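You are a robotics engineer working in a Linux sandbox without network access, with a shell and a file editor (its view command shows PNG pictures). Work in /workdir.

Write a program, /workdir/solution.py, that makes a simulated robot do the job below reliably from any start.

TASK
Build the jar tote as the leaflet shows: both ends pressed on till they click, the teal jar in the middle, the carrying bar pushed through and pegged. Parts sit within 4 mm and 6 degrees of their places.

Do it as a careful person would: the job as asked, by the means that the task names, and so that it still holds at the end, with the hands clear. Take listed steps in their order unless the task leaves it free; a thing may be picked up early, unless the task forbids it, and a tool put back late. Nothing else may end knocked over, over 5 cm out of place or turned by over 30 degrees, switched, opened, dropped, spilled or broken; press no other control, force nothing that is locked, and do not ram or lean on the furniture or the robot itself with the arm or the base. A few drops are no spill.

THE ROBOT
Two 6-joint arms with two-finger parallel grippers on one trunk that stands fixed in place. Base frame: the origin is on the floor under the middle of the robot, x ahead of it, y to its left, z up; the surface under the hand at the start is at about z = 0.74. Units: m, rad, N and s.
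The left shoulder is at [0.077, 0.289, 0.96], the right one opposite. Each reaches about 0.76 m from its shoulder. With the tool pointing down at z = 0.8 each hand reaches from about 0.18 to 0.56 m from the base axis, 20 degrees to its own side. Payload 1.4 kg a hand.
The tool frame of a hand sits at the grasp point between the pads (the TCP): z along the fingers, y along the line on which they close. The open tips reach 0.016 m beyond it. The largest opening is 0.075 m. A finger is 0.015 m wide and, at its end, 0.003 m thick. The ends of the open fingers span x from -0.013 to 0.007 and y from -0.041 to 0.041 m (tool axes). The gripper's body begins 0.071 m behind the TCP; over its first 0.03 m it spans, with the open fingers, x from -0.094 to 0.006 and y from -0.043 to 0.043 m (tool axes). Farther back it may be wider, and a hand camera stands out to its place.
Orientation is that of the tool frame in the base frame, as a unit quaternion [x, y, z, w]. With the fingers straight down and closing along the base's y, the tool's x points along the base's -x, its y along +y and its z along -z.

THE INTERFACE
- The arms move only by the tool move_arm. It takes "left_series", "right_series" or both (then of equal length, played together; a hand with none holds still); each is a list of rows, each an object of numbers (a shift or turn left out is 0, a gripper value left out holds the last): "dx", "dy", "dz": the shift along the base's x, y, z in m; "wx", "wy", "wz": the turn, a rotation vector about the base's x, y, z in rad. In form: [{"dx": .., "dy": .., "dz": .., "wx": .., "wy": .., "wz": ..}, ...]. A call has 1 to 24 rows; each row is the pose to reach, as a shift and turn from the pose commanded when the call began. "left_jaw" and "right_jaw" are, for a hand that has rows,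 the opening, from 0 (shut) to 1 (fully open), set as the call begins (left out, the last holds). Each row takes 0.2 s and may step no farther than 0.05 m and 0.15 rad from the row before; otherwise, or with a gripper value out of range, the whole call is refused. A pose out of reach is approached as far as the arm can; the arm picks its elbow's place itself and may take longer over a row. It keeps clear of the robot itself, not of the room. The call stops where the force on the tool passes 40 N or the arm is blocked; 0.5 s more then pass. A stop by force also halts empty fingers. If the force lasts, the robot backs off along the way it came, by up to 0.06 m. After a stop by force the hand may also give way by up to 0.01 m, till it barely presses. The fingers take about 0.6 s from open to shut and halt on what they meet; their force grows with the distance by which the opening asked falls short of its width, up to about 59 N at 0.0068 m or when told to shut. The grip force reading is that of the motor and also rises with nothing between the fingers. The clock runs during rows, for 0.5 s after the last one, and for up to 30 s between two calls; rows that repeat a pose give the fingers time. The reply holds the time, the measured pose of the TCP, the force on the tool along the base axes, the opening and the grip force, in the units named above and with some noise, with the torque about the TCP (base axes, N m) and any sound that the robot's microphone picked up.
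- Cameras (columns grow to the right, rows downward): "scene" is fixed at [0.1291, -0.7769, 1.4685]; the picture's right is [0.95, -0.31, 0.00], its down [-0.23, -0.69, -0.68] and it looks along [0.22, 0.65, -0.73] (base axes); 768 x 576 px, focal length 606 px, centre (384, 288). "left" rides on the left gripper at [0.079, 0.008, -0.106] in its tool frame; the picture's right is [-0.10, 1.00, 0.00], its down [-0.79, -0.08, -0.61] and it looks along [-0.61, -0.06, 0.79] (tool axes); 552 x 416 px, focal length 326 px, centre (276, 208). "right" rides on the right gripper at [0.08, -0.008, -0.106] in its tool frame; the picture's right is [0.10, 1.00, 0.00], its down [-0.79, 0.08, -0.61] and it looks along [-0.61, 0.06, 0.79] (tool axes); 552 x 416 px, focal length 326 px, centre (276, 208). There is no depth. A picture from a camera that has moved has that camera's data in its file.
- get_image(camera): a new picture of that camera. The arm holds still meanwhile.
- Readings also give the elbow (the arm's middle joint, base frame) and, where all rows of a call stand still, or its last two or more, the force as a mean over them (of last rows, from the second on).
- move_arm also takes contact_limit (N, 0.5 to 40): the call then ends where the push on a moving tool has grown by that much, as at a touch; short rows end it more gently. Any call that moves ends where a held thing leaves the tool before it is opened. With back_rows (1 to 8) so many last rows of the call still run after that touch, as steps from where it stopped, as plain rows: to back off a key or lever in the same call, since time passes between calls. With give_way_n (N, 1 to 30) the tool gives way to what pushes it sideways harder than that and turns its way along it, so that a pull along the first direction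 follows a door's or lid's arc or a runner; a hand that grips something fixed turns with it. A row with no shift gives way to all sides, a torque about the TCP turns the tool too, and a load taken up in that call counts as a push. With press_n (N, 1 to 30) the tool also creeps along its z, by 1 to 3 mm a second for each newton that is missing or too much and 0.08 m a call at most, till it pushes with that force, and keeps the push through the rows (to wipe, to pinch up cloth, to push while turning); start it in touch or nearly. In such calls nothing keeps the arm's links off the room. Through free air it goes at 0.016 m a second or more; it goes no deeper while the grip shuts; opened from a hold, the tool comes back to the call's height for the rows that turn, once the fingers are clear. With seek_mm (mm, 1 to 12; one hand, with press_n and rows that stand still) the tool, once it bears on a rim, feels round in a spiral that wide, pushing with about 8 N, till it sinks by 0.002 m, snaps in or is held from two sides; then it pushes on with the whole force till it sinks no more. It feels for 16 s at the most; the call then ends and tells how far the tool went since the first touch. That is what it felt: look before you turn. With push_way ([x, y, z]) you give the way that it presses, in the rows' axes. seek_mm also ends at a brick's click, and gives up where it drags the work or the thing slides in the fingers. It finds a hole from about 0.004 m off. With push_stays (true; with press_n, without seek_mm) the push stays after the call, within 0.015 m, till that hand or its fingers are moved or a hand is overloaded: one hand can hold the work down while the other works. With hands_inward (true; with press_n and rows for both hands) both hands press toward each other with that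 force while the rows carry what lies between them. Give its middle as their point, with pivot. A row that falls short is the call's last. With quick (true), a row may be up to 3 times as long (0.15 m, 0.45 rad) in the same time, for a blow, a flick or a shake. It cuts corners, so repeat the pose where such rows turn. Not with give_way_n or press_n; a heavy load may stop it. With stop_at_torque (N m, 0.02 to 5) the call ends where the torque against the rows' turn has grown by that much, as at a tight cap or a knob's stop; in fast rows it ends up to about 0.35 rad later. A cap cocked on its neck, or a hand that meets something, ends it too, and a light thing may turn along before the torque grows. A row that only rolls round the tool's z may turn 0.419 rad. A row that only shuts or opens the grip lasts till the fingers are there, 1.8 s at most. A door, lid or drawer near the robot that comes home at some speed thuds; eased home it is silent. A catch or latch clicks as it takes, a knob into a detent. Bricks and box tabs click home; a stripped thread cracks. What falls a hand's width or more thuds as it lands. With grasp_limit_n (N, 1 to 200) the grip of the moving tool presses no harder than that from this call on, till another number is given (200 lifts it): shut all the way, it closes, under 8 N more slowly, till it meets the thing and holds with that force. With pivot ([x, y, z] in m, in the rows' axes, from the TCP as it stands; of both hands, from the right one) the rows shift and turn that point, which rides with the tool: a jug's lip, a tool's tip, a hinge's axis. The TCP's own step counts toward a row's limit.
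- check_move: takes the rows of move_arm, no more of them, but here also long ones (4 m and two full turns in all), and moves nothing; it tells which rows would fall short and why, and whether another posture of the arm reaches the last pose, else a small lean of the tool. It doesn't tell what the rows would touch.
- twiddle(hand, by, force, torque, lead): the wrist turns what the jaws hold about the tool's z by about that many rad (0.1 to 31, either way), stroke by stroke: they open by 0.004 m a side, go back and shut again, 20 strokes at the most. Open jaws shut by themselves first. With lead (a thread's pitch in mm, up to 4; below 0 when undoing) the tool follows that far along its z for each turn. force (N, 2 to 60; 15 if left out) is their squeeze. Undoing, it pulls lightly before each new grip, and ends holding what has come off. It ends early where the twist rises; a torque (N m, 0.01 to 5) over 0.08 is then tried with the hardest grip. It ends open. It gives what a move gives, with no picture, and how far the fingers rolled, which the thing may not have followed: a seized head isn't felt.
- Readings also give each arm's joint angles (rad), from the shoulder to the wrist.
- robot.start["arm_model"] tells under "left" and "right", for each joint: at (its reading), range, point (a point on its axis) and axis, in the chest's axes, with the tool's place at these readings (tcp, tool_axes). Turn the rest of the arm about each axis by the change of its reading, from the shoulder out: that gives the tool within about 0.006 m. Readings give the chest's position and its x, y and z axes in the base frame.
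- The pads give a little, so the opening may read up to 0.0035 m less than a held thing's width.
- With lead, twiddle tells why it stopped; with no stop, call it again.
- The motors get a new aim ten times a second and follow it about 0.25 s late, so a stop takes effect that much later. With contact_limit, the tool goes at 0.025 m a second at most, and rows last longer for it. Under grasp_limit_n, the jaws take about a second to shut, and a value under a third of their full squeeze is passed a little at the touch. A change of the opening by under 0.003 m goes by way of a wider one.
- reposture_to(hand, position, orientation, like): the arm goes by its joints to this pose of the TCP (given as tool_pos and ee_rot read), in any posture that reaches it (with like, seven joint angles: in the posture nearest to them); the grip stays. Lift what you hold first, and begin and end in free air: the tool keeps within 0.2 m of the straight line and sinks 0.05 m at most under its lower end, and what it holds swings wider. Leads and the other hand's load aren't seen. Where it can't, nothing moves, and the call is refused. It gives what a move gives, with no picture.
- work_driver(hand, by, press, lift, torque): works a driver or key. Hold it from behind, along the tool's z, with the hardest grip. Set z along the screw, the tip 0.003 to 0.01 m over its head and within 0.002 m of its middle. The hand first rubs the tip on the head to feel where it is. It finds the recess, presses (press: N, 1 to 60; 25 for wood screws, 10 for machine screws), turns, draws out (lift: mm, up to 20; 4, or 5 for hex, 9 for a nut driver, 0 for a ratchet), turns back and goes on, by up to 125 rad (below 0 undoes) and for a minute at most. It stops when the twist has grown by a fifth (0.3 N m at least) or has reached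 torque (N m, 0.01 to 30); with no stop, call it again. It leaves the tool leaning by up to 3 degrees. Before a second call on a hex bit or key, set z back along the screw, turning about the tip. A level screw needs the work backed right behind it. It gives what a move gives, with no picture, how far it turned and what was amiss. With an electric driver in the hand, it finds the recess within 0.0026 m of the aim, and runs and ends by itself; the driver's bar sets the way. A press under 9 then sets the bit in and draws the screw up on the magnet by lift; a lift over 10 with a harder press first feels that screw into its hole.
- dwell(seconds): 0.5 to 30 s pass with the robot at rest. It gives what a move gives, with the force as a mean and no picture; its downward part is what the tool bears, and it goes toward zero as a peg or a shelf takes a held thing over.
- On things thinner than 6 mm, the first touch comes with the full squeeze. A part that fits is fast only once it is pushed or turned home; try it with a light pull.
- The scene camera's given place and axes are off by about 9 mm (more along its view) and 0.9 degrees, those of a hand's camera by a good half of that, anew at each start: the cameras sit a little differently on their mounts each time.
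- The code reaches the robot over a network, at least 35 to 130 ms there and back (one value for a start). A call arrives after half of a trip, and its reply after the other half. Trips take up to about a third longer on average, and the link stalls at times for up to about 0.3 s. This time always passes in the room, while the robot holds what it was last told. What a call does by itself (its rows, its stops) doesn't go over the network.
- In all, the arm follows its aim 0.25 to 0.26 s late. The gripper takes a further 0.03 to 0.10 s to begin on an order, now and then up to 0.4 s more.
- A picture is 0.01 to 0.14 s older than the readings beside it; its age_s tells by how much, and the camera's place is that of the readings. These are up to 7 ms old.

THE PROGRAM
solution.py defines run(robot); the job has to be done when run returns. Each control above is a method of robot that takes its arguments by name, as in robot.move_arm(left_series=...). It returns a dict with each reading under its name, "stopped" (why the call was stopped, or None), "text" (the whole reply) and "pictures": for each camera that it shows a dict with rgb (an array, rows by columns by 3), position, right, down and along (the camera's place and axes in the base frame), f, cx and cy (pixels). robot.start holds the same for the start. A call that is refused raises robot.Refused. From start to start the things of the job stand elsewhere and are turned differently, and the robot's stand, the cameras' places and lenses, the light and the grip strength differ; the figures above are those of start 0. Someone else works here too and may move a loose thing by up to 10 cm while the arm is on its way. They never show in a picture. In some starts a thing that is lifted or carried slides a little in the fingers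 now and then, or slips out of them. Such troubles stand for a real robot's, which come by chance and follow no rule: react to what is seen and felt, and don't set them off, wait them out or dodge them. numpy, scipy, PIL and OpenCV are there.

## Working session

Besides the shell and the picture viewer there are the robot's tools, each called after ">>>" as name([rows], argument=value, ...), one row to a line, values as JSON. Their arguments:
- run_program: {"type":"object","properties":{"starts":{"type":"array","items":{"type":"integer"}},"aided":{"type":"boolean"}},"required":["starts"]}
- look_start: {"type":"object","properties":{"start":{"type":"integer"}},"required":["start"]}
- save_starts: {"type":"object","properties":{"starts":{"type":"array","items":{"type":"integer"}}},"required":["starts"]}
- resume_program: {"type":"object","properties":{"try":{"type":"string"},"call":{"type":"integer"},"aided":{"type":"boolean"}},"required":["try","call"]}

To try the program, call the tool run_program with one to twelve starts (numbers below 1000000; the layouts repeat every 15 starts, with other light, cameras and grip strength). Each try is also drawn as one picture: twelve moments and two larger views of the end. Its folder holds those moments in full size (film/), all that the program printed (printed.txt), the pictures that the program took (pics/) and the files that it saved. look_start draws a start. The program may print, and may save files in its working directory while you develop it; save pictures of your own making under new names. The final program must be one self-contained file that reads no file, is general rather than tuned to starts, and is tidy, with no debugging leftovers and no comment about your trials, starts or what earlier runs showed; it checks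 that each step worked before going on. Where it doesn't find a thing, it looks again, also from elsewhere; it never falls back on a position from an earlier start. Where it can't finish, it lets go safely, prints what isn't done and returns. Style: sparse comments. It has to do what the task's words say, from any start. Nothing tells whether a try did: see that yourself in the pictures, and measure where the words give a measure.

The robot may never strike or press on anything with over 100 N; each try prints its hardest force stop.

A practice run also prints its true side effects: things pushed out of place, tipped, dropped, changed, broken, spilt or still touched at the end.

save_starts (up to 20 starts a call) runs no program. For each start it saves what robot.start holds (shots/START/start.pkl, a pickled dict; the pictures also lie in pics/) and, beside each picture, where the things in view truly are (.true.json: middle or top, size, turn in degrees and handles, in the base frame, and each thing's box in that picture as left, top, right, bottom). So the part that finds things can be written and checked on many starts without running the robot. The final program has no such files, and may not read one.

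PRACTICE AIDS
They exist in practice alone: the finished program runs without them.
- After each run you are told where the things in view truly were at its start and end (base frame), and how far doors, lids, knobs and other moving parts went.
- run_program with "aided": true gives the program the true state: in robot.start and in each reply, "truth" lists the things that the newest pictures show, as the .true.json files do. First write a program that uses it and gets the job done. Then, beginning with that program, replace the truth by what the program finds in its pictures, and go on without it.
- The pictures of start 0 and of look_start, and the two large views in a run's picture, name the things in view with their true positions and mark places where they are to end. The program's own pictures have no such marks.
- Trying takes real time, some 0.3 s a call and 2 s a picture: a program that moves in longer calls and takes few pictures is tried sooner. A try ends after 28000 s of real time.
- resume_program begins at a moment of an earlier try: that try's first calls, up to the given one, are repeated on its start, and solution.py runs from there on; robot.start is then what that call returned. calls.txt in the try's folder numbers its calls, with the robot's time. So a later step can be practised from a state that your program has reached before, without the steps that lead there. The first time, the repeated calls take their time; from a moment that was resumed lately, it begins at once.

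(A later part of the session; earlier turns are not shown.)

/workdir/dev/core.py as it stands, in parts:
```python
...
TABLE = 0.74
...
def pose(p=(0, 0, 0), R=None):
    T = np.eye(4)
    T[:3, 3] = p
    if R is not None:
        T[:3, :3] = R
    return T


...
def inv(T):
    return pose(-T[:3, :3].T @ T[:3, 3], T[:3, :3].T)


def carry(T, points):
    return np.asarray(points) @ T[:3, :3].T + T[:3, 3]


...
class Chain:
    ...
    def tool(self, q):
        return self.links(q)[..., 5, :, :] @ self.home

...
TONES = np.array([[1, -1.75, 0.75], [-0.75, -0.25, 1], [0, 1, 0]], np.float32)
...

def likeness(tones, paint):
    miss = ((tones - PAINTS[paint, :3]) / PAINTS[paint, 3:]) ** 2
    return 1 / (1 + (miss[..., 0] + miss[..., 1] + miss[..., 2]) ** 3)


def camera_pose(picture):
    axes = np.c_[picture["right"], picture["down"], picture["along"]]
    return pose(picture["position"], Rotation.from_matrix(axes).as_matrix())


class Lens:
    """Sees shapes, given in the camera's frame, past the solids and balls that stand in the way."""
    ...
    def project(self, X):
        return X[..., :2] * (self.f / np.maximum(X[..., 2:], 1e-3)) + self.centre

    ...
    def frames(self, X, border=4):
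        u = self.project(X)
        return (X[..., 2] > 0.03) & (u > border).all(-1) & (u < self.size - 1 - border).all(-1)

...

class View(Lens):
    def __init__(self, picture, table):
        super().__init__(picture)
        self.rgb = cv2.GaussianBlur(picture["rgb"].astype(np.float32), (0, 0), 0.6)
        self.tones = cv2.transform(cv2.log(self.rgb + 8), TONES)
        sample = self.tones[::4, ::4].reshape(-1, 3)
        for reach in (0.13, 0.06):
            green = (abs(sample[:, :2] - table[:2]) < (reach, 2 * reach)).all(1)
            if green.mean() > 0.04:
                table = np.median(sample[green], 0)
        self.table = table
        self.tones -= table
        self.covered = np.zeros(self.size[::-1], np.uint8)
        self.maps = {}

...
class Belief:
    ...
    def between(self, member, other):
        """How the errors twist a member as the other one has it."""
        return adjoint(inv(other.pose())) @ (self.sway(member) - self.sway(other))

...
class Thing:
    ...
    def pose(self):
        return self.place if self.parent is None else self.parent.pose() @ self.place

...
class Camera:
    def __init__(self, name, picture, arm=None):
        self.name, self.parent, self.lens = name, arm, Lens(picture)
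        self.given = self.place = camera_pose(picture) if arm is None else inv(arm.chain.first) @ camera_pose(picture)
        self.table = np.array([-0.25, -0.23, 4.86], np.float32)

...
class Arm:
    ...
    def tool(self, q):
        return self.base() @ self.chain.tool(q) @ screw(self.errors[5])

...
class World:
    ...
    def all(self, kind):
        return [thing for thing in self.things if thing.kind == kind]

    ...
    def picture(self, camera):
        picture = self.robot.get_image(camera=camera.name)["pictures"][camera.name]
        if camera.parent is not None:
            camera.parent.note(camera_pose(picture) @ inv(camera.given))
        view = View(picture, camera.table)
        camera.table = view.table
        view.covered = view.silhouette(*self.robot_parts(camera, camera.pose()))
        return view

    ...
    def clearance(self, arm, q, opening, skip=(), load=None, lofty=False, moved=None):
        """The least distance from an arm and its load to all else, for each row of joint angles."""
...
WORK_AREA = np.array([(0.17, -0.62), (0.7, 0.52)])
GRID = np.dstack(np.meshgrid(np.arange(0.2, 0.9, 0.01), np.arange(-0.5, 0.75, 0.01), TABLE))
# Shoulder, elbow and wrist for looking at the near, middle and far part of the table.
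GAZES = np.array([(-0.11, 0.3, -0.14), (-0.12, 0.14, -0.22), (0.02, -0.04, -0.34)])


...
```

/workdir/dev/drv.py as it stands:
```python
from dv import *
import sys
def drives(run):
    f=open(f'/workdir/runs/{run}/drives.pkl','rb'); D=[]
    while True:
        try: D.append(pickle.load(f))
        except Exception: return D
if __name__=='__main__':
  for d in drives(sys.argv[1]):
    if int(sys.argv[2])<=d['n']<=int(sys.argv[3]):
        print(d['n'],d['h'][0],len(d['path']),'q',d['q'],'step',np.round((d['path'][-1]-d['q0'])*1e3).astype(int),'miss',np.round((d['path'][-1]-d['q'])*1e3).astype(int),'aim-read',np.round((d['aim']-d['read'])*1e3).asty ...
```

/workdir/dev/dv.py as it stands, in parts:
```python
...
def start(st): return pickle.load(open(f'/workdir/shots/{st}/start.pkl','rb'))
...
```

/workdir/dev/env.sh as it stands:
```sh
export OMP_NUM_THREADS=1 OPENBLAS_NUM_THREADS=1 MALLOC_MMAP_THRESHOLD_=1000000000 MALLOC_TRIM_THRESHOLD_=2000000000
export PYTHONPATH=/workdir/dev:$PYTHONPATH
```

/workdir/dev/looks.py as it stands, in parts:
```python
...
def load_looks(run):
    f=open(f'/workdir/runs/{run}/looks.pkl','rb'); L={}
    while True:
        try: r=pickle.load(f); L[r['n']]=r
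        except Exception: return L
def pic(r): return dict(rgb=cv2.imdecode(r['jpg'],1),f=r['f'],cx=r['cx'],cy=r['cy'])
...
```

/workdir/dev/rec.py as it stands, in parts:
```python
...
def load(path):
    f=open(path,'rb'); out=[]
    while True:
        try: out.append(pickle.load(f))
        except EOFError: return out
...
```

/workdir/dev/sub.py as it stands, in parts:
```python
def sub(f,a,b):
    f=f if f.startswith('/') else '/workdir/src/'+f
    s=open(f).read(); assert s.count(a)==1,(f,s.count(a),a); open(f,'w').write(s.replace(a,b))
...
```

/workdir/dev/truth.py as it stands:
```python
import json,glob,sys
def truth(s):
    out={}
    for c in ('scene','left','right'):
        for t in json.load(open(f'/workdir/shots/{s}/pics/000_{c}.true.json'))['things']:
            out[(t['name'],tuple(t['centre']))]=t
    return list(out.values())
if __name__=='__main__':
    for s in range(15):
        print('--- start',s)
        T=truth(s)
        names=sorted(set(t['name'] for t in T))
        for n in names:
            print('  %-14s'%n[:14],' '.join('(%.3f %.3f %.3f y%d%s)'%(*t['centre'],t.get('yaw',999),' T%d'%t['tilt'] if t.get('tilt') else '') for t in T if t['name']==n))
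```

```bash
cd /workdir/dev; . ./env.sh; cat dv.py; cat > t_route.py <<'E'
from dv import *
import sys,pickle
sys.path.insert(0,'/workdir/dev')
import harness
from drv import drives
run='023_start8'
B,J=pickle.load(open(f'/workdir/runs/{run}/ck354.pkl','rb'))
w=J.world
for d in drives(run):
    if 349<=d['n']<=360:
        arm=w.arms[d['h']=='right']
        T=arm.tool(d['path'])
        print(d['n'],d['h'],len(d['path']),d['F'])
        if d['n']>353 and d['h']=='left':
            c=w.clearance(arm,d['path'],arm.opening)
            for t,cc,q in zip(T,c,d['path']): print('   ',(t[:3,3]*1e3).round(0),t[:3,2].round(2),t[:3,1].round(2),round(cc*1e3,1))
bar,=w.all('bar'); print(bar.pose(),w.arms[0].opening)
E
python t_route.py
```

```text
from core import *
import pickle,json
from truth import truth
from mont import mont
np.set_printoptions(precision=2,suppress=True,linewidth=200)
U6=np.repeat([MM,DEG],3)
KIND={'tote floor':'floor','tote end':'end','side slat':'slat','carrying bar':'bar','painted jar':'jar','turned peg':'peg','slotted stand':'stand','peg block':'block'}
def things_of(tr):
    out=[[KIND[t['name']],flat(t['centre'][0],t['centre'][1],t['foot_top_z'][0]+(.008 if 'bar' in t['name'] else 0),t['yaw']*DEG)] for t in tr if t['name'] in KIND]
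    jars=[o for o in out if o[0]=='jar']
    if len(jars)==3: min(jars,key=lambda o:o[1][0,3])[0]='teal jar'
    return out
def campose(p): return pose(p['position'],Rotation.from_matrix(np.c_[p['right'],p['down'],p['along']]).as_matrix())
def start(st): return pickle.load(open(f'/workdir/shots/{st}/start.pkl','rb'))
TABLE0=np.array([-.25,-.23,4.86],np.float32)
NOB=np.zeros((0,4))
def draw(rgb,view,items,s=2,flip=True,gamma=.8):
    im=cv2.resize((255*(rgb[:,:,::-1]/255.)**gamma).astype(np.uint8),None,fx=s,fy=s,interpolation=cv2.INTER_CUBIC)
    for shape,T,bl,col in items:
        o=view.outline(shape,T,bl,4 if s<2 else 3)
        for u in view.project(carry(T,o.points)): cv2.circle(im,tuple(np.round(((u+.5)*s-.5)*16).astype(int)),10,col,-1,cv2.LINE_AA,4)
    return im[::-1,::-1].copy() if flip else im
def ba_terms(v,shape,T,bl,dE,reach=2.5,width=.7):
    "slopes wrt pose and wrt shape parameters (dE: list of edge-array derivatives), misses, weights"
    o=v.outline(shape,T,bl)
    if len(o.points)<8: return None
    u=v.project(carry(T,o.points)); off,w=v.edges(u,o,reach)
    odds=w*np.exp(-.5*(off/width)**2); share=odds/(odds.sum(1,keepdims=True)+.12); W=share.sum(1)
    miss=(share*off).sum(1)/np.maximum(W,1e-9); S=v.slopes(o,T)
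    E=np.array(shape.edges)[o.group]; t=(norm(o.points-E[:,:3])/norm(E[:,3:6]-E[:,:3]))[:,None]
    D=np.array([(((d[o.group,:3]*(1-t)+d[o.group,3:6]*t)@T[:3,:3].T)*S[:,:3]).sum(1) for d in dE]).T.reshape(len(u),-1)
    X=carry(T,o.points); ed=np.array(shape.edges)[o.group]; tang=unit(np.cross(X,(ed[:,3:6]-ed[:,:3])@T[:3,:3].T))@T[:3,:3]
    ow=ed[:,6:9]+ed[:,9:12]; tang*=np.sign((tang*ow).sum(1))[:,None]; shift=np.where(o.rim[:,None],tang,unit(ow))-ow
    D=D+np.array([d[o.group,13] for d in dE]).T*((shift@T[:3,:3].T)*S[:,:3]).sum(1)[:,None]
    return S,D,miss,W*v.trust(o,T),o
349 left 45 [-0.4, -0.5, 0.6]
351 left 1 [-0.5, 0.0, -0.5]
353 left 10 [1.0, -3.7, -8.9]
357 left 41 [-0.4, -1.2, -1.7]
    [412.  17. 908.] [ 1.    0.03 -0.04] [ 0.05 -0.08  1.  ] -1.2
    [400.  16. 908.] [ 1.    0.03 -0.04] [ 0.05 -0.08  1.  ] 6.1
    [386.  16. 909.] [ 1.    0.03 -0.04] [ 0.05 -0.08  1.  ] 9.2
    [378.  16. 910.] [ 1.    0.03 -0.04] [ 0.05 -0.08  1.  ] 15.4
    [379.  16. 910.] [ 1.    0.03 -0.04] [ 0.05 -0.08  1.  ] 15.2
    [384.  15. 919.] [ 1.    0.03 -0.04] [ 0.05 -0.08  1.  ] 12.2
    [390.  14. 929.] [ 1.    0.03 -0.04] [ 0.05 -0.08  1.  ] 9.8
    [401.  14. 950.] [ 1.    0.03 -0.04] [ 0.05 -0.08  1.  ] 13.9
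    [410.  15. 969.] [ 1.    0.03 -0.04] [ 0.05 -0.08  1.  ] 27.6
    [415.  16. 981.] [ 1.    0.03 -0.04] [ 0.05 -0.08  1.  ] 37.3
    [418.  17. 988.] [ 1.    0.03 -0.04] [ 0.05 -0.08  1.  ] 40.0
    [419.  18. 988.] [ 1.    0.03 -0.04] [ 0.05 -0.08  1.  ] 40.0
    [424.  21. 989.] [ 1.    0.03 -0.06] [ 0.06 -0.07  1.  ] 40.0
    [430.  26. 990.] [ 1.    0.03 -0.07] [ 0.07 -0.06  1.  ] 40.0
    [441.  35. 992.] [ 0.99  0.04 -0.09] [ 0.1  -0.03  1.  ] 39.3
    [452.  47. 994.] [ 0.99  0.04 -0.13] [0.13 0.01 0.99] 38.0
    [462.  60. 996.] [ 0.99  0.05 -0.16] [0.16 0.05 0.99] 38.4
    [471.  74. 997.] [ 0.98  0.05 -0.2 ] [0.19 0.09 0.98] 40.0
    [478.  88. 997.] [ 0.97  0.06 -0.24] [0.23 0.13 0.96] 40.0
    [483. 103. 998.] [ 0.96  0.07 -0.28] [0.26 0.18 0.95] 40.0
    [486. 119. 998.] [ 0.94  0.07 -0.32] [0.3  0.23 0.93] 40.0
    [487. 135. 997.] [ 0.93  0.08 -0.36] [0.33 0.28 0.9 ] 40.0
    [487. 152. 997.] [ 0.91  0.09 -0.41] [0.36 0.34 0.87] 40.0
    [484. 168. 996.] [ 0.89  0.1  -0.45] [0.38 0.4  0.83] 40.0
    [480. 184. 996.] [ 0.86  0.1  -0.5 ] [0.4  0.46 0.79] 40.0
    [473. 200. 995.] [ 0.84  0.11 -0.54] [0.42 0.52 0.75] 40.0
    [465. 215. 995.] [ 0.81  0.11 -0.58] [0.42 0.58 0.7 ] 40.0
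    [454. 229. 995.] [ 0.77  0.11 -0.62] [0.42 0.64 0.64] 40.0
    [442. 243. 995.] [ 0.74  0.11 -0.66] [0.41 0.7  0.58] 40.0
    [428. 255. 995.] [ 0.7   0.11 -0.7 ] [0.4  0.76 0.51] 40.0
    [413. 266. 996.] [ 0.66  0.11 -0.74] [0.37 0.82 0.45] 40.0
    [396. 276. 997.] [ 0.62  0.1  -0.78] [0.33 0.87 0.38] 40.0
    [378. 284. 999.] [ 0.58  0.09 -0.81] [0.29 0.91 0.3 ] 40.0
    [ 359.  291. 1001.] [ 0.54  0.07 -0.84] [0.23 0.95 0.23] 40.0
    [ 340.  296. 1004.] [ 0.5   0.05 -0.86] [0.17 0.97 0.16] 40.0
    [ 320.  299. 1007.] [ 0.46  0.03 -0.89] [0.1  0.99 0.09] 40.0
    [ 309.  300. 1010.] [ 0.44  0.02 -0.9 ] [0.06 1.   0.05] 40.0
    [ 302.  300. 1011.] [ 0.42  0.01 -0.91] [0.03 1.   0.03] 40.0
    [ 298.  300. 1012.] [ 0.42  0.01 -0.91] [0.01 1.   0.01] 40.0
    [ 296.  300. 1012.] [ 0.41  0.   -0.91] [0.   1.   0.01] 40.0
    [ 294.  300. 1013.] [ 0.41  0.   -0.91] [-0.  1.  0.] 40.0
359 right 25 [0.9, -1.0, 1.3]
[[-0.05 -1.    0.01  0.43]
 [ 1.   -0.05 -0.01 -0.07]
 [ 0.01  0.01  1.    0.9 ]
 [ 0.    0.    0.    1.  ]] 0.0317
```

```bash
cd /workdir; . dev/env.sh; for s in 1 2 3 4 5 6 7 8; do echo "== $s"; grep -n -E "left the tool|thud|TROUBLE|lost|plan" runs/023_start$s/live.txt | cut -c1-170 | tail -12; done
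```

```text
== 1
138:[162 t301 c42] plan upper slat 1.449 right [-45.   0.  14.] [ 0.17  0.   -0.98] tip 0
166:[192 t362 c48] plan upper slat 3.597 right [-45.   0.  14.] [ 0.17  0.   -0.98] tip 25
194:[219 t409 c55] plan jar 1.766 right [ 0.  0. 56.] [ 0.64  0.   -0.77] tip 0
217:[241 t454 c60] plan teal jar 0.02778 right [ 0.  0. 56.] [ 0.17  0.   -0.98] tip 0
239:[263 t494 c66] plan jar 2.974 right [ 0.  0. 56.] [-0.17  0.   -0.98] tip 0
263:[290 t548 c72] plan bar's first end 2.432 right [60.  0.  2.] [ 0.  0. -1.] tip 0
297:[324 t620 c84] TROUBLE the bar is not where it was
299:[324 t620 c84] lost floor [ 0.44 -0.07  0.75]
312:[363 t700 c93] TROUBLE the bar is not where it was
315:[372 t732 c94] lost bar [0.25 0.01 0.75]
326:[430 t851 c113] plan bar's first end 1.513 right [30.  0.  2.] [ 0.  0. -1.] tip 0
367:[473 t940 c131] TROUBLE the bar is not where it was
== 2
10:[31 t60 c15] lost end [0.55 0.18 0.83]
23:[87 t195 c52] plan end 1.665 left [  0.   0. 146.] [ 0.77  0.   -0.64] tip 0
25:[91 t204 c53] TROUBLE the end is not where it was
27:[91 t204 c53] lost end [0.55 0.17 0.83]
46:[145 t330 c86] plan end 1.446 left [  0.   0. 146.] [ 0.77  0.   -0.64] tip 0
48:[148 t340 c86] TROUBLE the end is not where it was
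50:[148 t340 c86] lost end [0.55 0.18 0.83]
59:[198 t449 c115] plan end 2.626 left [  0.   0. 163.] [ 0.   -0.77 -0.64] tip 0
61:[202 t462 c116] TROUBLE the end is not where it was
63:[202 t462 c116] lost end [0.55 0.18 0.83]
79:[258 t584 c149] plan end 1.449 left [  0.   0. 146.] [ 0.77  0.   -0.64] tip 0
81:[261 t594 c149] TROUBLE the end is not where it was
== 3
105:[130 t246 c34] plan lower slat 1.646 right [-45.   0.  14.] [ 0.17  0.   -0.98] tip 15
133:[157 t292 c41] plan upper slat 1.493 left [-45.   0.  14.] [ 0.17  0.   -0.98] tip 0
137:[161 t308 c41] TROUBLE the slat has shifted
139:[161 t308 c43] plan upper slat 1.906 left [-60.   0.  14.] [ 0.17  0.   -0.98] tip 0
171:[195 t369 c49] plan upper slat 3.387 right [-45.   0.  14.] [ 0.34  0.   -0.94] tip 15
199:[225 t423 c54] plan jar 1.9 right [ 0.  0. 56.] [ 0.64  0.   -0.77] tip 0
222:[254 t481 c62] plan teal jar 0.02778 right [ 0.  0. 56.] [ 0.17  0.   -0.98] tip 0
244:[277 t525 c68] plan jar 0.7356 right [ 0.  0. 56.] [ 0.  0. -1.] tip 0
268:[306 t585 c74] plan bar's first end 4.761 right [-60.   0.   2.] [ 0.26  0.   -0.97] tip 0
350:[390 t713 c87] plan bar 1.521 left [-90.  -3.   0.] [0. 1. 0.] tip 0
377:[416 t769 c92] plan peg 1.659 right [ 0.  0. 45.] [ 0.64  0.   -0.77] tip 0
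406:[450 t841 c95] plan peg 2.281 right [ 0.  0. 45.] [ 0.64  0.   -0.77] tip 0
== 4
82:[104 t204 c28] lost slat [0.36 0.04 0.87]
84:[109 t216 c34] plan lower slat 0.5842 left [-45.   0.  14.] [ 0.17  0.   -0.98] tip 0
112:[137 t276 c42] plan lower slat 1.934 left [-45.   0.  14.] [ 0.17  0.   -0.98] tip 15
141:[167 t338 c50] plan upper slat 2.961 right [-60.   0.  14.] [ 0.17  0.   -0.98] tip 15
169:[199 t402 c55] plan upper slat inf left [-90.   0.  14.] [ 0.64  0.   -0.77] tip 0
170:[199 t402 c55] TROUBLE no hand can bring the slat
172:[199 t402 c56] plan upper slat inf left [-90.   0.  14.] [ 0.64  0.   -0.77] tip 0
173:[199 t402 c56] TROUBLE no hand can bring the slat
175:[199 t402 c56] plan upper slat inf left [-90.   0.  14.] [ 0.64  0.   -0.77] tip 0
176:[199 t402 c56] TROUBLE no hand can bring the slat
178:[199 t402 c57] plan upper slat inf left [-90.   0.  14.] [ 0.64  0.   -0.77] tip 0
179:[199 t402 c57] TROUBLE no hand can bring the slat
== 5
281:[307 t607 c84] plan teal jar 0.5598 right [ 0.  0. 56.] [ 0.5   0.   -0.87] tip 0
304:[331 t651 c89] plan jar 0.4519 right [ 0.  0. 56.] [ 0.  0. -1.] tip 0
329:[360 t708 c96] plan bar's first end 2.303 right [30.  0.  2.] [ 0.  0. -1.] tip 0
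403:[436 t838 c117] TROUBLE the bar is not where it was
405:[436 t838 c117] lost floor [0.44 0.   0.75]
406:[436 t838 c117] lost peg [ 0.33 -0.1   0.77]
409:[467 t900 c122] TROUBLE the bar is not where it was
411:[474 t923 c123]    >> move_arm None {'heard': 'thud, thud'} []
413:[474 t923 c123] lost bar [ 0.24 -0.01  0.75]
480:[612 t1210 c169] TROUBLE no bar was in sight
482:[612 t1210 c169] lost peg [ 0.26 -0.1   0.77]
548:[753 t1503 c216] TROUBLE no bar was in sight
== 6
263:[296 t556 c71] plan bar's first end 1.365 right [30.  0.  2.] [ 0.  0. -1.] tip 0
324:[360 t678 c87] TROUBLE the bar is not where it was
326:[360 t678 c87] lost floor [ 0.41 -0.04  0.75]
361:[420 t796 c102] TROUBLE the bar is not where it was
363:[420 t796 c102] lost block [ 0.32 -0.41  0.75]
365:[454 t871 c109] lost bar [0.26 0.07 0.75]
376:[511 t993 c127] plan bar's first end 2.6 right [45.  0.  2.] [ 0.26  0.   -0.97] tip 0
380:[514 t1001 c127] TROUBLE the bar has shifted
382:[514 t1001 c127] plan bar's first end 2.309 right [30.  0.  2.] [ 0.  0. -1.] tip 0
403:[538 t1062 c137] TROUBLE the bar is not where it was
405:[538 t1062 c137] lost floor [ 0.41 -0.04  0.75]
418:[580 t1155 c148] TROUBLE the bar is not where it was
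== 7
166:[228 t474 c71] lost slat [ 0.59 -0.02  0.75]
191:[267 t558 c81] TROUBLE the slat is not where it was
193:[267 t558 c81] lost jar [ 0.44 -0.24  0.77]
194:[267 t558 c81] lost block [ 0.29 -0.31  0.75]
208:[301 t634 c85] lost slat [0.52 0.04 0.75]
224:[358 t756 c107] plan lower slat 1.901 left [-45.   0.  14.] [ 0.34  0.   -0.94] tip 0
226:[362 t768 c108] TROUBLE the slat is not where it was
228:[362 t768 c108] lost slat [0.53 0.06 0.75]
250:[417 t890 c135] plan lower slat inf left [-90.   0.  14.] [ 0.64  0.   -0.77] tip 0
251:[417 t890 c135] TROUBLE no hand can bring the slat
253:[417 t890 c138] plan lower slat inf left [-90.   0.  14.] [ 0.64  0.   -0.77] tip 0
254:[417 t890 c138] TROUBLE no hand can bring the slat
== 8
175:[202 t387 c52] plan jar 1.704 right [ 0.  0. 56.] [ 0.64  0.   -0.77] tip 0
205:[233 t450 c61] plan teal jar 0.02778 right [ 0.  0. 56.] [ 0.17  0.   -0.98] tip 0
230:[261 t505 c68] plan jar 0.4054 right [ 0.  0. 56.] [ 0.  0. -1.] tip 0
254:[287 t560 c75] plan bar's first end 1.646 right [45.  0.  2.] [ 0.  0. -1.] tip 0
295:[325 t626 c82] plan bar 1.794 left [-90.  -3.   0.] [0. 1. 0.] tip 0
323:[354 t684 c87] plan peg 1.446 right [ 0.  0. 45.] [ 0.64  0.   -0.77] tip 0
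354:[390 t774 c99]    >> move_arm None {'heard': 'thud'} []
362:[399 t797 c106] TROUBLE the peg did not stay in its place
364:[399 t797 c106] lost floor [ 0.43 -0.07  0.75]
368:[411 t823 c109] plan bar 0.3738 right [-60.   0.   2.] [ 0.26  0.   -0.97] tip 0
390:[431 t851 c112] plan peg 2.318 right [ 0.  0. 45.] [ 0.77  0.   -0.64] tip 0
423:[467 t924 c117] plan peg 2.333 right [ 0.  0. 45.] [ 0.77  0.   -0.64] tip 0
```

```bash
cd /workdir; . dev/env.sh; for s in 1 2 3 4 5 6 7 8; do echo "== $s"; grep -B6 -A3 -E "left the tool" runs/023_start$s/live.txt | cut -c1-190 ; done; grep -E "plan|TROUBLE|thud|lost" runs/023_start7/live.txt | cut -c1-150 | head -30
```

```text
== 1
== 2
== 3
== 4
[97 t190 c28] confirm [-0.8  0.5  0.1 -0.1  0.1  0.1]
[100 t195 c28] at grasp [ 0.   0.1 -0.1  0.1 -0.1 -0. ]
[101 t196 c28] width 0.011
[103 t199 c28]    wide slat 0.59 165 -> 0.75 158 [ 1.6  0.3 13.2 -2.3  0.4 -0.7]
[103 t199 c28] look left sta+0.81/0.5/544 sla+*0.75/0.8/158
[103 t199 c28] hold [-7.7  0.5 12.   1.  -2.5 -0.7]
[104 t204 c28]    >> move_arm stopped in row 20 (left hand): the held thing left the tool; the commanded pose is now the measured one {'stopped in row 20 (left hand)': 'the held thing left t
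[104 t204 c28] TROUBLE the left arm was stopped: stopped in row 20 (left hand): the held thing left the tool; the commanded pose is now the measured one
[104 t204 c28] == checkpoint 2
[104 t204 c28] lost slat [0.36 0.04 0.87]
[107 t212 c29] look left flo+0.96/0.7/574 bar+*0.93/0.7/94 jar+0.98/0.8/57 jar+0.98/0.7/22 sla+*0.96/0.9/100 sta+0.90/0.9/324 sla+*1.00/0.8/38 sla+*0.97/0.9/76
== 5
[293 t578 c79] look right bar+0.92/0.7/109 blo+0.93/0.7/156 tea+*0.89/0.8/174
[293 t578 c79] confirm [-0.6  0.1 -0.2 -0.1 -0.1 -0. ]
[294 t581 c79] at grasp [-0.  -0.1  0.   0.  -0.3  0.2]
[295 t582 c79] width 0.0415
[297 t586 c79] look right bar+0.96/0.8/125 blo+0.95/0.7/165 tea+*0.96/0.8/155
[297 t586 c79] hold [-0.3  0.2  0.5 -0.2  0.2 -0.1]
[298 t589 c80]    >> move_arm stopped in row 10 (right hand): the held thing left the tool; the commanded pose is now the measured one {'stopped in row 10 (right hand)': 'the held thing left
[298 t589 c80] TROUBLE the right arm was stopped: stopped in row 10 (right hand): the held thing left the tool; the commanded pose is now the measured one
[298 t589 c80] == checkpoint 7
[298 t589 c80] lost teal jar [ 0.39 -0.23  0.89]
[307 t607 c84] plan teal jar 0.5598 right [ 0.  0. 56.] [ 0.5   0.   -0.87] tip 0
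== 6
== 7
== 8
[27 t53 c14] plan end 0.25 left [  0.   0. 146.] [ 0.5   0.   -0.87] tip 0
[58 t106 c18] plan end 0.002571 left [  0.   0. 146.] [ 0.  0. -1.] tip 0
[84 t158 c25] plan lower slat 0.4863 left [-45.   0.  14.] [ 0.17  0.   -0.98] tip 0
[131 t268 c36] lost slat [0.25 0.15 0.75]
[190 t397 c60] plan lower slat 0.4863 right [-45.   0.  14.] [ 0.17  0.   -0.98] tip 0
[228 t474 c71] TROUBLE the slat is not where it was
[228 t474 c71] lost floor [0.37 0.01 0.75]
[228 t474 c71] lost slat [0.53 0.06 0.75]
[228 t474 c71] lost slat [ 0.59 -0.02  0.75]
[267 t558 c81] TROUBLE the slat is not where it was
[267 t558 c81] lost jar [ 0.44 -0.24  0.77]
[267 t558 c81] lost block [ 0.29 -0.31  0.75]
[301 t634 c85] lost slat [0.52 0.04 0.75]
[358 t756 c107] plan lower slat 1.901 left [-45.   0.  14.] [ 0.34  0.   -0.94] tip 0
[362 t768 c108] TROUBLE the slat is not where it was
[362 t768 c108] lost slat [0.53 0.06 0.75]
[417 t890 c135] plan lower slat inf left [-90.   0.  14.] [ 0.64  0.   -0.77] tip 0
[417 t890 c135] TROUBLE no hand can bring the slat
[417 t890 c138] plan lower slat inf left [-90.   0.  14.] [ 0.64  0.   -0.77] tip 0
[417 t890 c138] TROUBLE no hand can bring the slat
```

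```bash
cd /workdir/dev; . ./env.sh; cat sub.py; cat > e1.py <<'E'
from sub import *
between('d_view.py','''class View(Lens):''','''        self.covered = np.zeros''','''def tones_of(rgb):
    return cv2.transform(cv2.log(rgb + 8), TONES)


def table_tone(picture):
    """The tones of the table, which is the greenest wide thing in the middle of the work area."""
    lens, X = Lens(picture), carry(inv(camera_pose(picture)), GRID[15:85, 4:36])
    columns, rows = lens.project(X[lens.frames(X)]).astype(int).T
    tones = tones_of(cv2.blur(picture["rgb"].astype(np.float32), (3, 3)))[rows, columns]
    return np.median(tones[tones[:, 0] < np.percentile(tones[:, 0], 15) + 0.07], 0)


class View(Lens):
    def __init__(self, picture, table):
        super().__init__(picture)
        self.rgb = cv2.GaussianBlur(picture["rgb"].astype(np.float32), (0, 0), 0.6)
        self.tones = tones_of(self.rgb) - table
        sample = self.tones[::4, ::4].reshape(-1, 3)
        green = (abs(sample) < (0.07, 0.12, 1)).all(1)
        if green.mean() > 0.1:
            self.tones -= np.clip(np.median(sample[green], 0), (-0.03, -0.03, -0.3), (0.03, 0.03, 0.3))
''')
sub('g_find.py','''GRID = np.dstack(np.meshgrid(np.arange(0.2, 0.9, 0.01), np.arange(-0.5, 0.75, 0.01), TABLE))
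''','')
sub('d_view.py','''

def likeness(''','''GRID = np.dstack(np.meshgrid(np.arange(0.2, 0.9, 0.01), np.arange(-0.5, 0.75, 0.01), TABLE))


def likeness(''')
sub('e_arm.py','''np.array([-0.25, -0.23, 4.86], np.float32)''','table_tone(picture)')
sub('f_world.py','''        camera.table = view.table
''','')
E
python e1.py; python build.py; sed -n '/^class View/,/def sample/p' core.py; ls ../shots
cat > t_tone.py <<'E'
from dv import *
import os
from looks import load_looks,pic
for st in sorted(map(int,os.listdir('/workdir/shots'))):
    s=start(st); print(st,*[table_tone(s['pictures'][c]) for c in ('left','right','scene')])
for st in (1,2,5):
    s=start(st); L=load_looks(f'023_start{st}')
    for c in ('left','right','scene'):
        t=table_tone(s['pictures'][c]); d=[]
        for r in list(L.values())[:150]:
            if r['cam']!=c: continue
            p=pic(r); sm=(tones_of(cv2.GaussianBlur(p['rgb'].astype(np.float32),(0,0),.6))-t)[::4,::4].reshape(-1,3)
            g=(abs(sm)<(.07,.12,1)).all(1)
            if g.mean()>.1: d.append(np.median(sm[g],0))
        print(st,c,len(d),np.percentile(d,[5,50,95],axis=0).T.round(2).tolist())
E
python t_tone.py
```

```text
def sub(f,a,b):
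    f=f if f.startswith('/') else '/workdir/src/'+f
    s=open(f).read(); assert s.count(a)==1,(f,s.count(a),a); open(f,'w').write(s.replace(a,b))
def between(f,a,b,new):
    f=f if f.startswith('/') else '/workdir/src/'+f
    s=open(f).read(); assert s.count(a)==1,(f,s.count(a),a); i=s.index(a); j=s.index(b,i+1) if b else len(s); open(f,'w').write(s[:i]+new+s[j:])
2126 lines
class View(Lens):
    def __init__(self, picture, table):
        super().__init__(picture)
        self.rgb = cv2.GaussianBlur(picture["rgb"].astype(np.float32), (0, 0), 0.6)
        self.tones = tones_of(self.rgb) - table
        sample = self.tones[::4, ::4].reshape(-1, 3)
        green = (abs(sample) < (0.07, 0.12, 1)).all(1)
        if green.mean() > 0.1:
            self.tones -= np.clip(np.median(sample[green], 0), (-0.03, -0.03, -0.3), (0.03, 0.03, 0.3))
        self.covered = np.zeros(self.size[::-1], np.uint8)
        self.maps = {}

    def sample(self, image, u):
0
1
10
11
12
13
14
2
3
4
5
6
7
8
9
0 [-0.27 -0.21  4.79] [-0.19 -0.37  4.95] [-0.28 -0.24  4.77]
1 [-0.25 -0.21  4.63] [-0.28 -0.19  4.51] [-0.25 -0.2   4.46]
2 [-0.26 -0.26  4.98] [-0.31 -0.27  4.84] [-0.3  -0.23  4.89]
3 [-0.25 -0.25  4.66] [-0.25 -0.22  4.75] [-0.26 -0.24  4.69]
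4 [-0.24 -0.15  4.86] [-0.26 -0.14  4.97] [-0.26 -0.14  4.76]
5 [-0.25 -0.25  4.78] [-0.27 -0.22  4.82] [-0.28 -0.25  4.74]
6 [-0.3  -0.19  4.85] [-0.29 -0.21  4.91] [-0.28 -0.25  4.62]
7 [-0.27 -0.17  4.81] [-0.25 -0.21  4.92] [-0.25 -0.23  4.89]
8 [-0.27 -0.18  4.84] [-0.31 -0.14  4.69] [-0.28 -0.16  4.92]
9 [-0.24 -0.16  4.67] [-0.25 -0.19  4.65] [-0.27 -0.16  4.69]
10 [-0.28 -0.2   4.73] [-0.26 -0.23  4.72] [-0.32 -0.16  4.7 ]
11 [-0.25 -0.24  4.68] [-0.27 -0.24  5.02] [-0.25 -0.23  4.51]
12 [-0.28 -0.18  4.75] [-0.32 -0.23  4.7 ] [-0.31 -0.14  4.5 ]
13 [-0.25 -0.2   4.84] [-0.23 -0.25  4.81] [-0.27 -0.18  4.8 ]
14 [-0.28 -0.18  4.72] [-0.28 -0.19  4.79] [-0.3  -0.19  4.73]
1 left 44 [[-0.01, -0.0, 0.03], [0.0, 0.01, 0.02], [-0.09, 0.01, 0.11]]
1 right 83 [[-0.0, 0.01, 0.02], [-0.01, 0.0, 0.03], [-0.19, 0.06, 0.16]]
1 scene 2 [[-0.02, -0.02, -0.02], [0.01, 0.01, 0.01], [0.02, 0.05, 0.07]]
2 left 54 [[-0.02, -0.0, 0.02], [-0.01, -0.0, 0.01], [-0.11, -0.02, 0.07]]
2 right 50 [[-0.0, 0.01, 0.02], [-0.02, -0.0, 0.01], [-0.08, 0.02, 0.09]]
2 scene 9 [[0.0, 0.0, 0.0], [-0.03, -0.03, -0.03], [-0.04, -0.04, -0.04]]
5 left 54 [[-0.03, 0.01, 0.04], [-0.01, -0.0, 0.02], [-0.22, 0.0, 0.33]]
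5 right 65 [[-0.02, 0.01, 0.02], [-0.02, -0.01, 0.0], [-0.39, -0.07, 0.07]]
5 scene 2 [[0.01, 0.01, 0.01], [-0.01, -0.01, -0.01], [0.06, 0.06, 0.06]]
```

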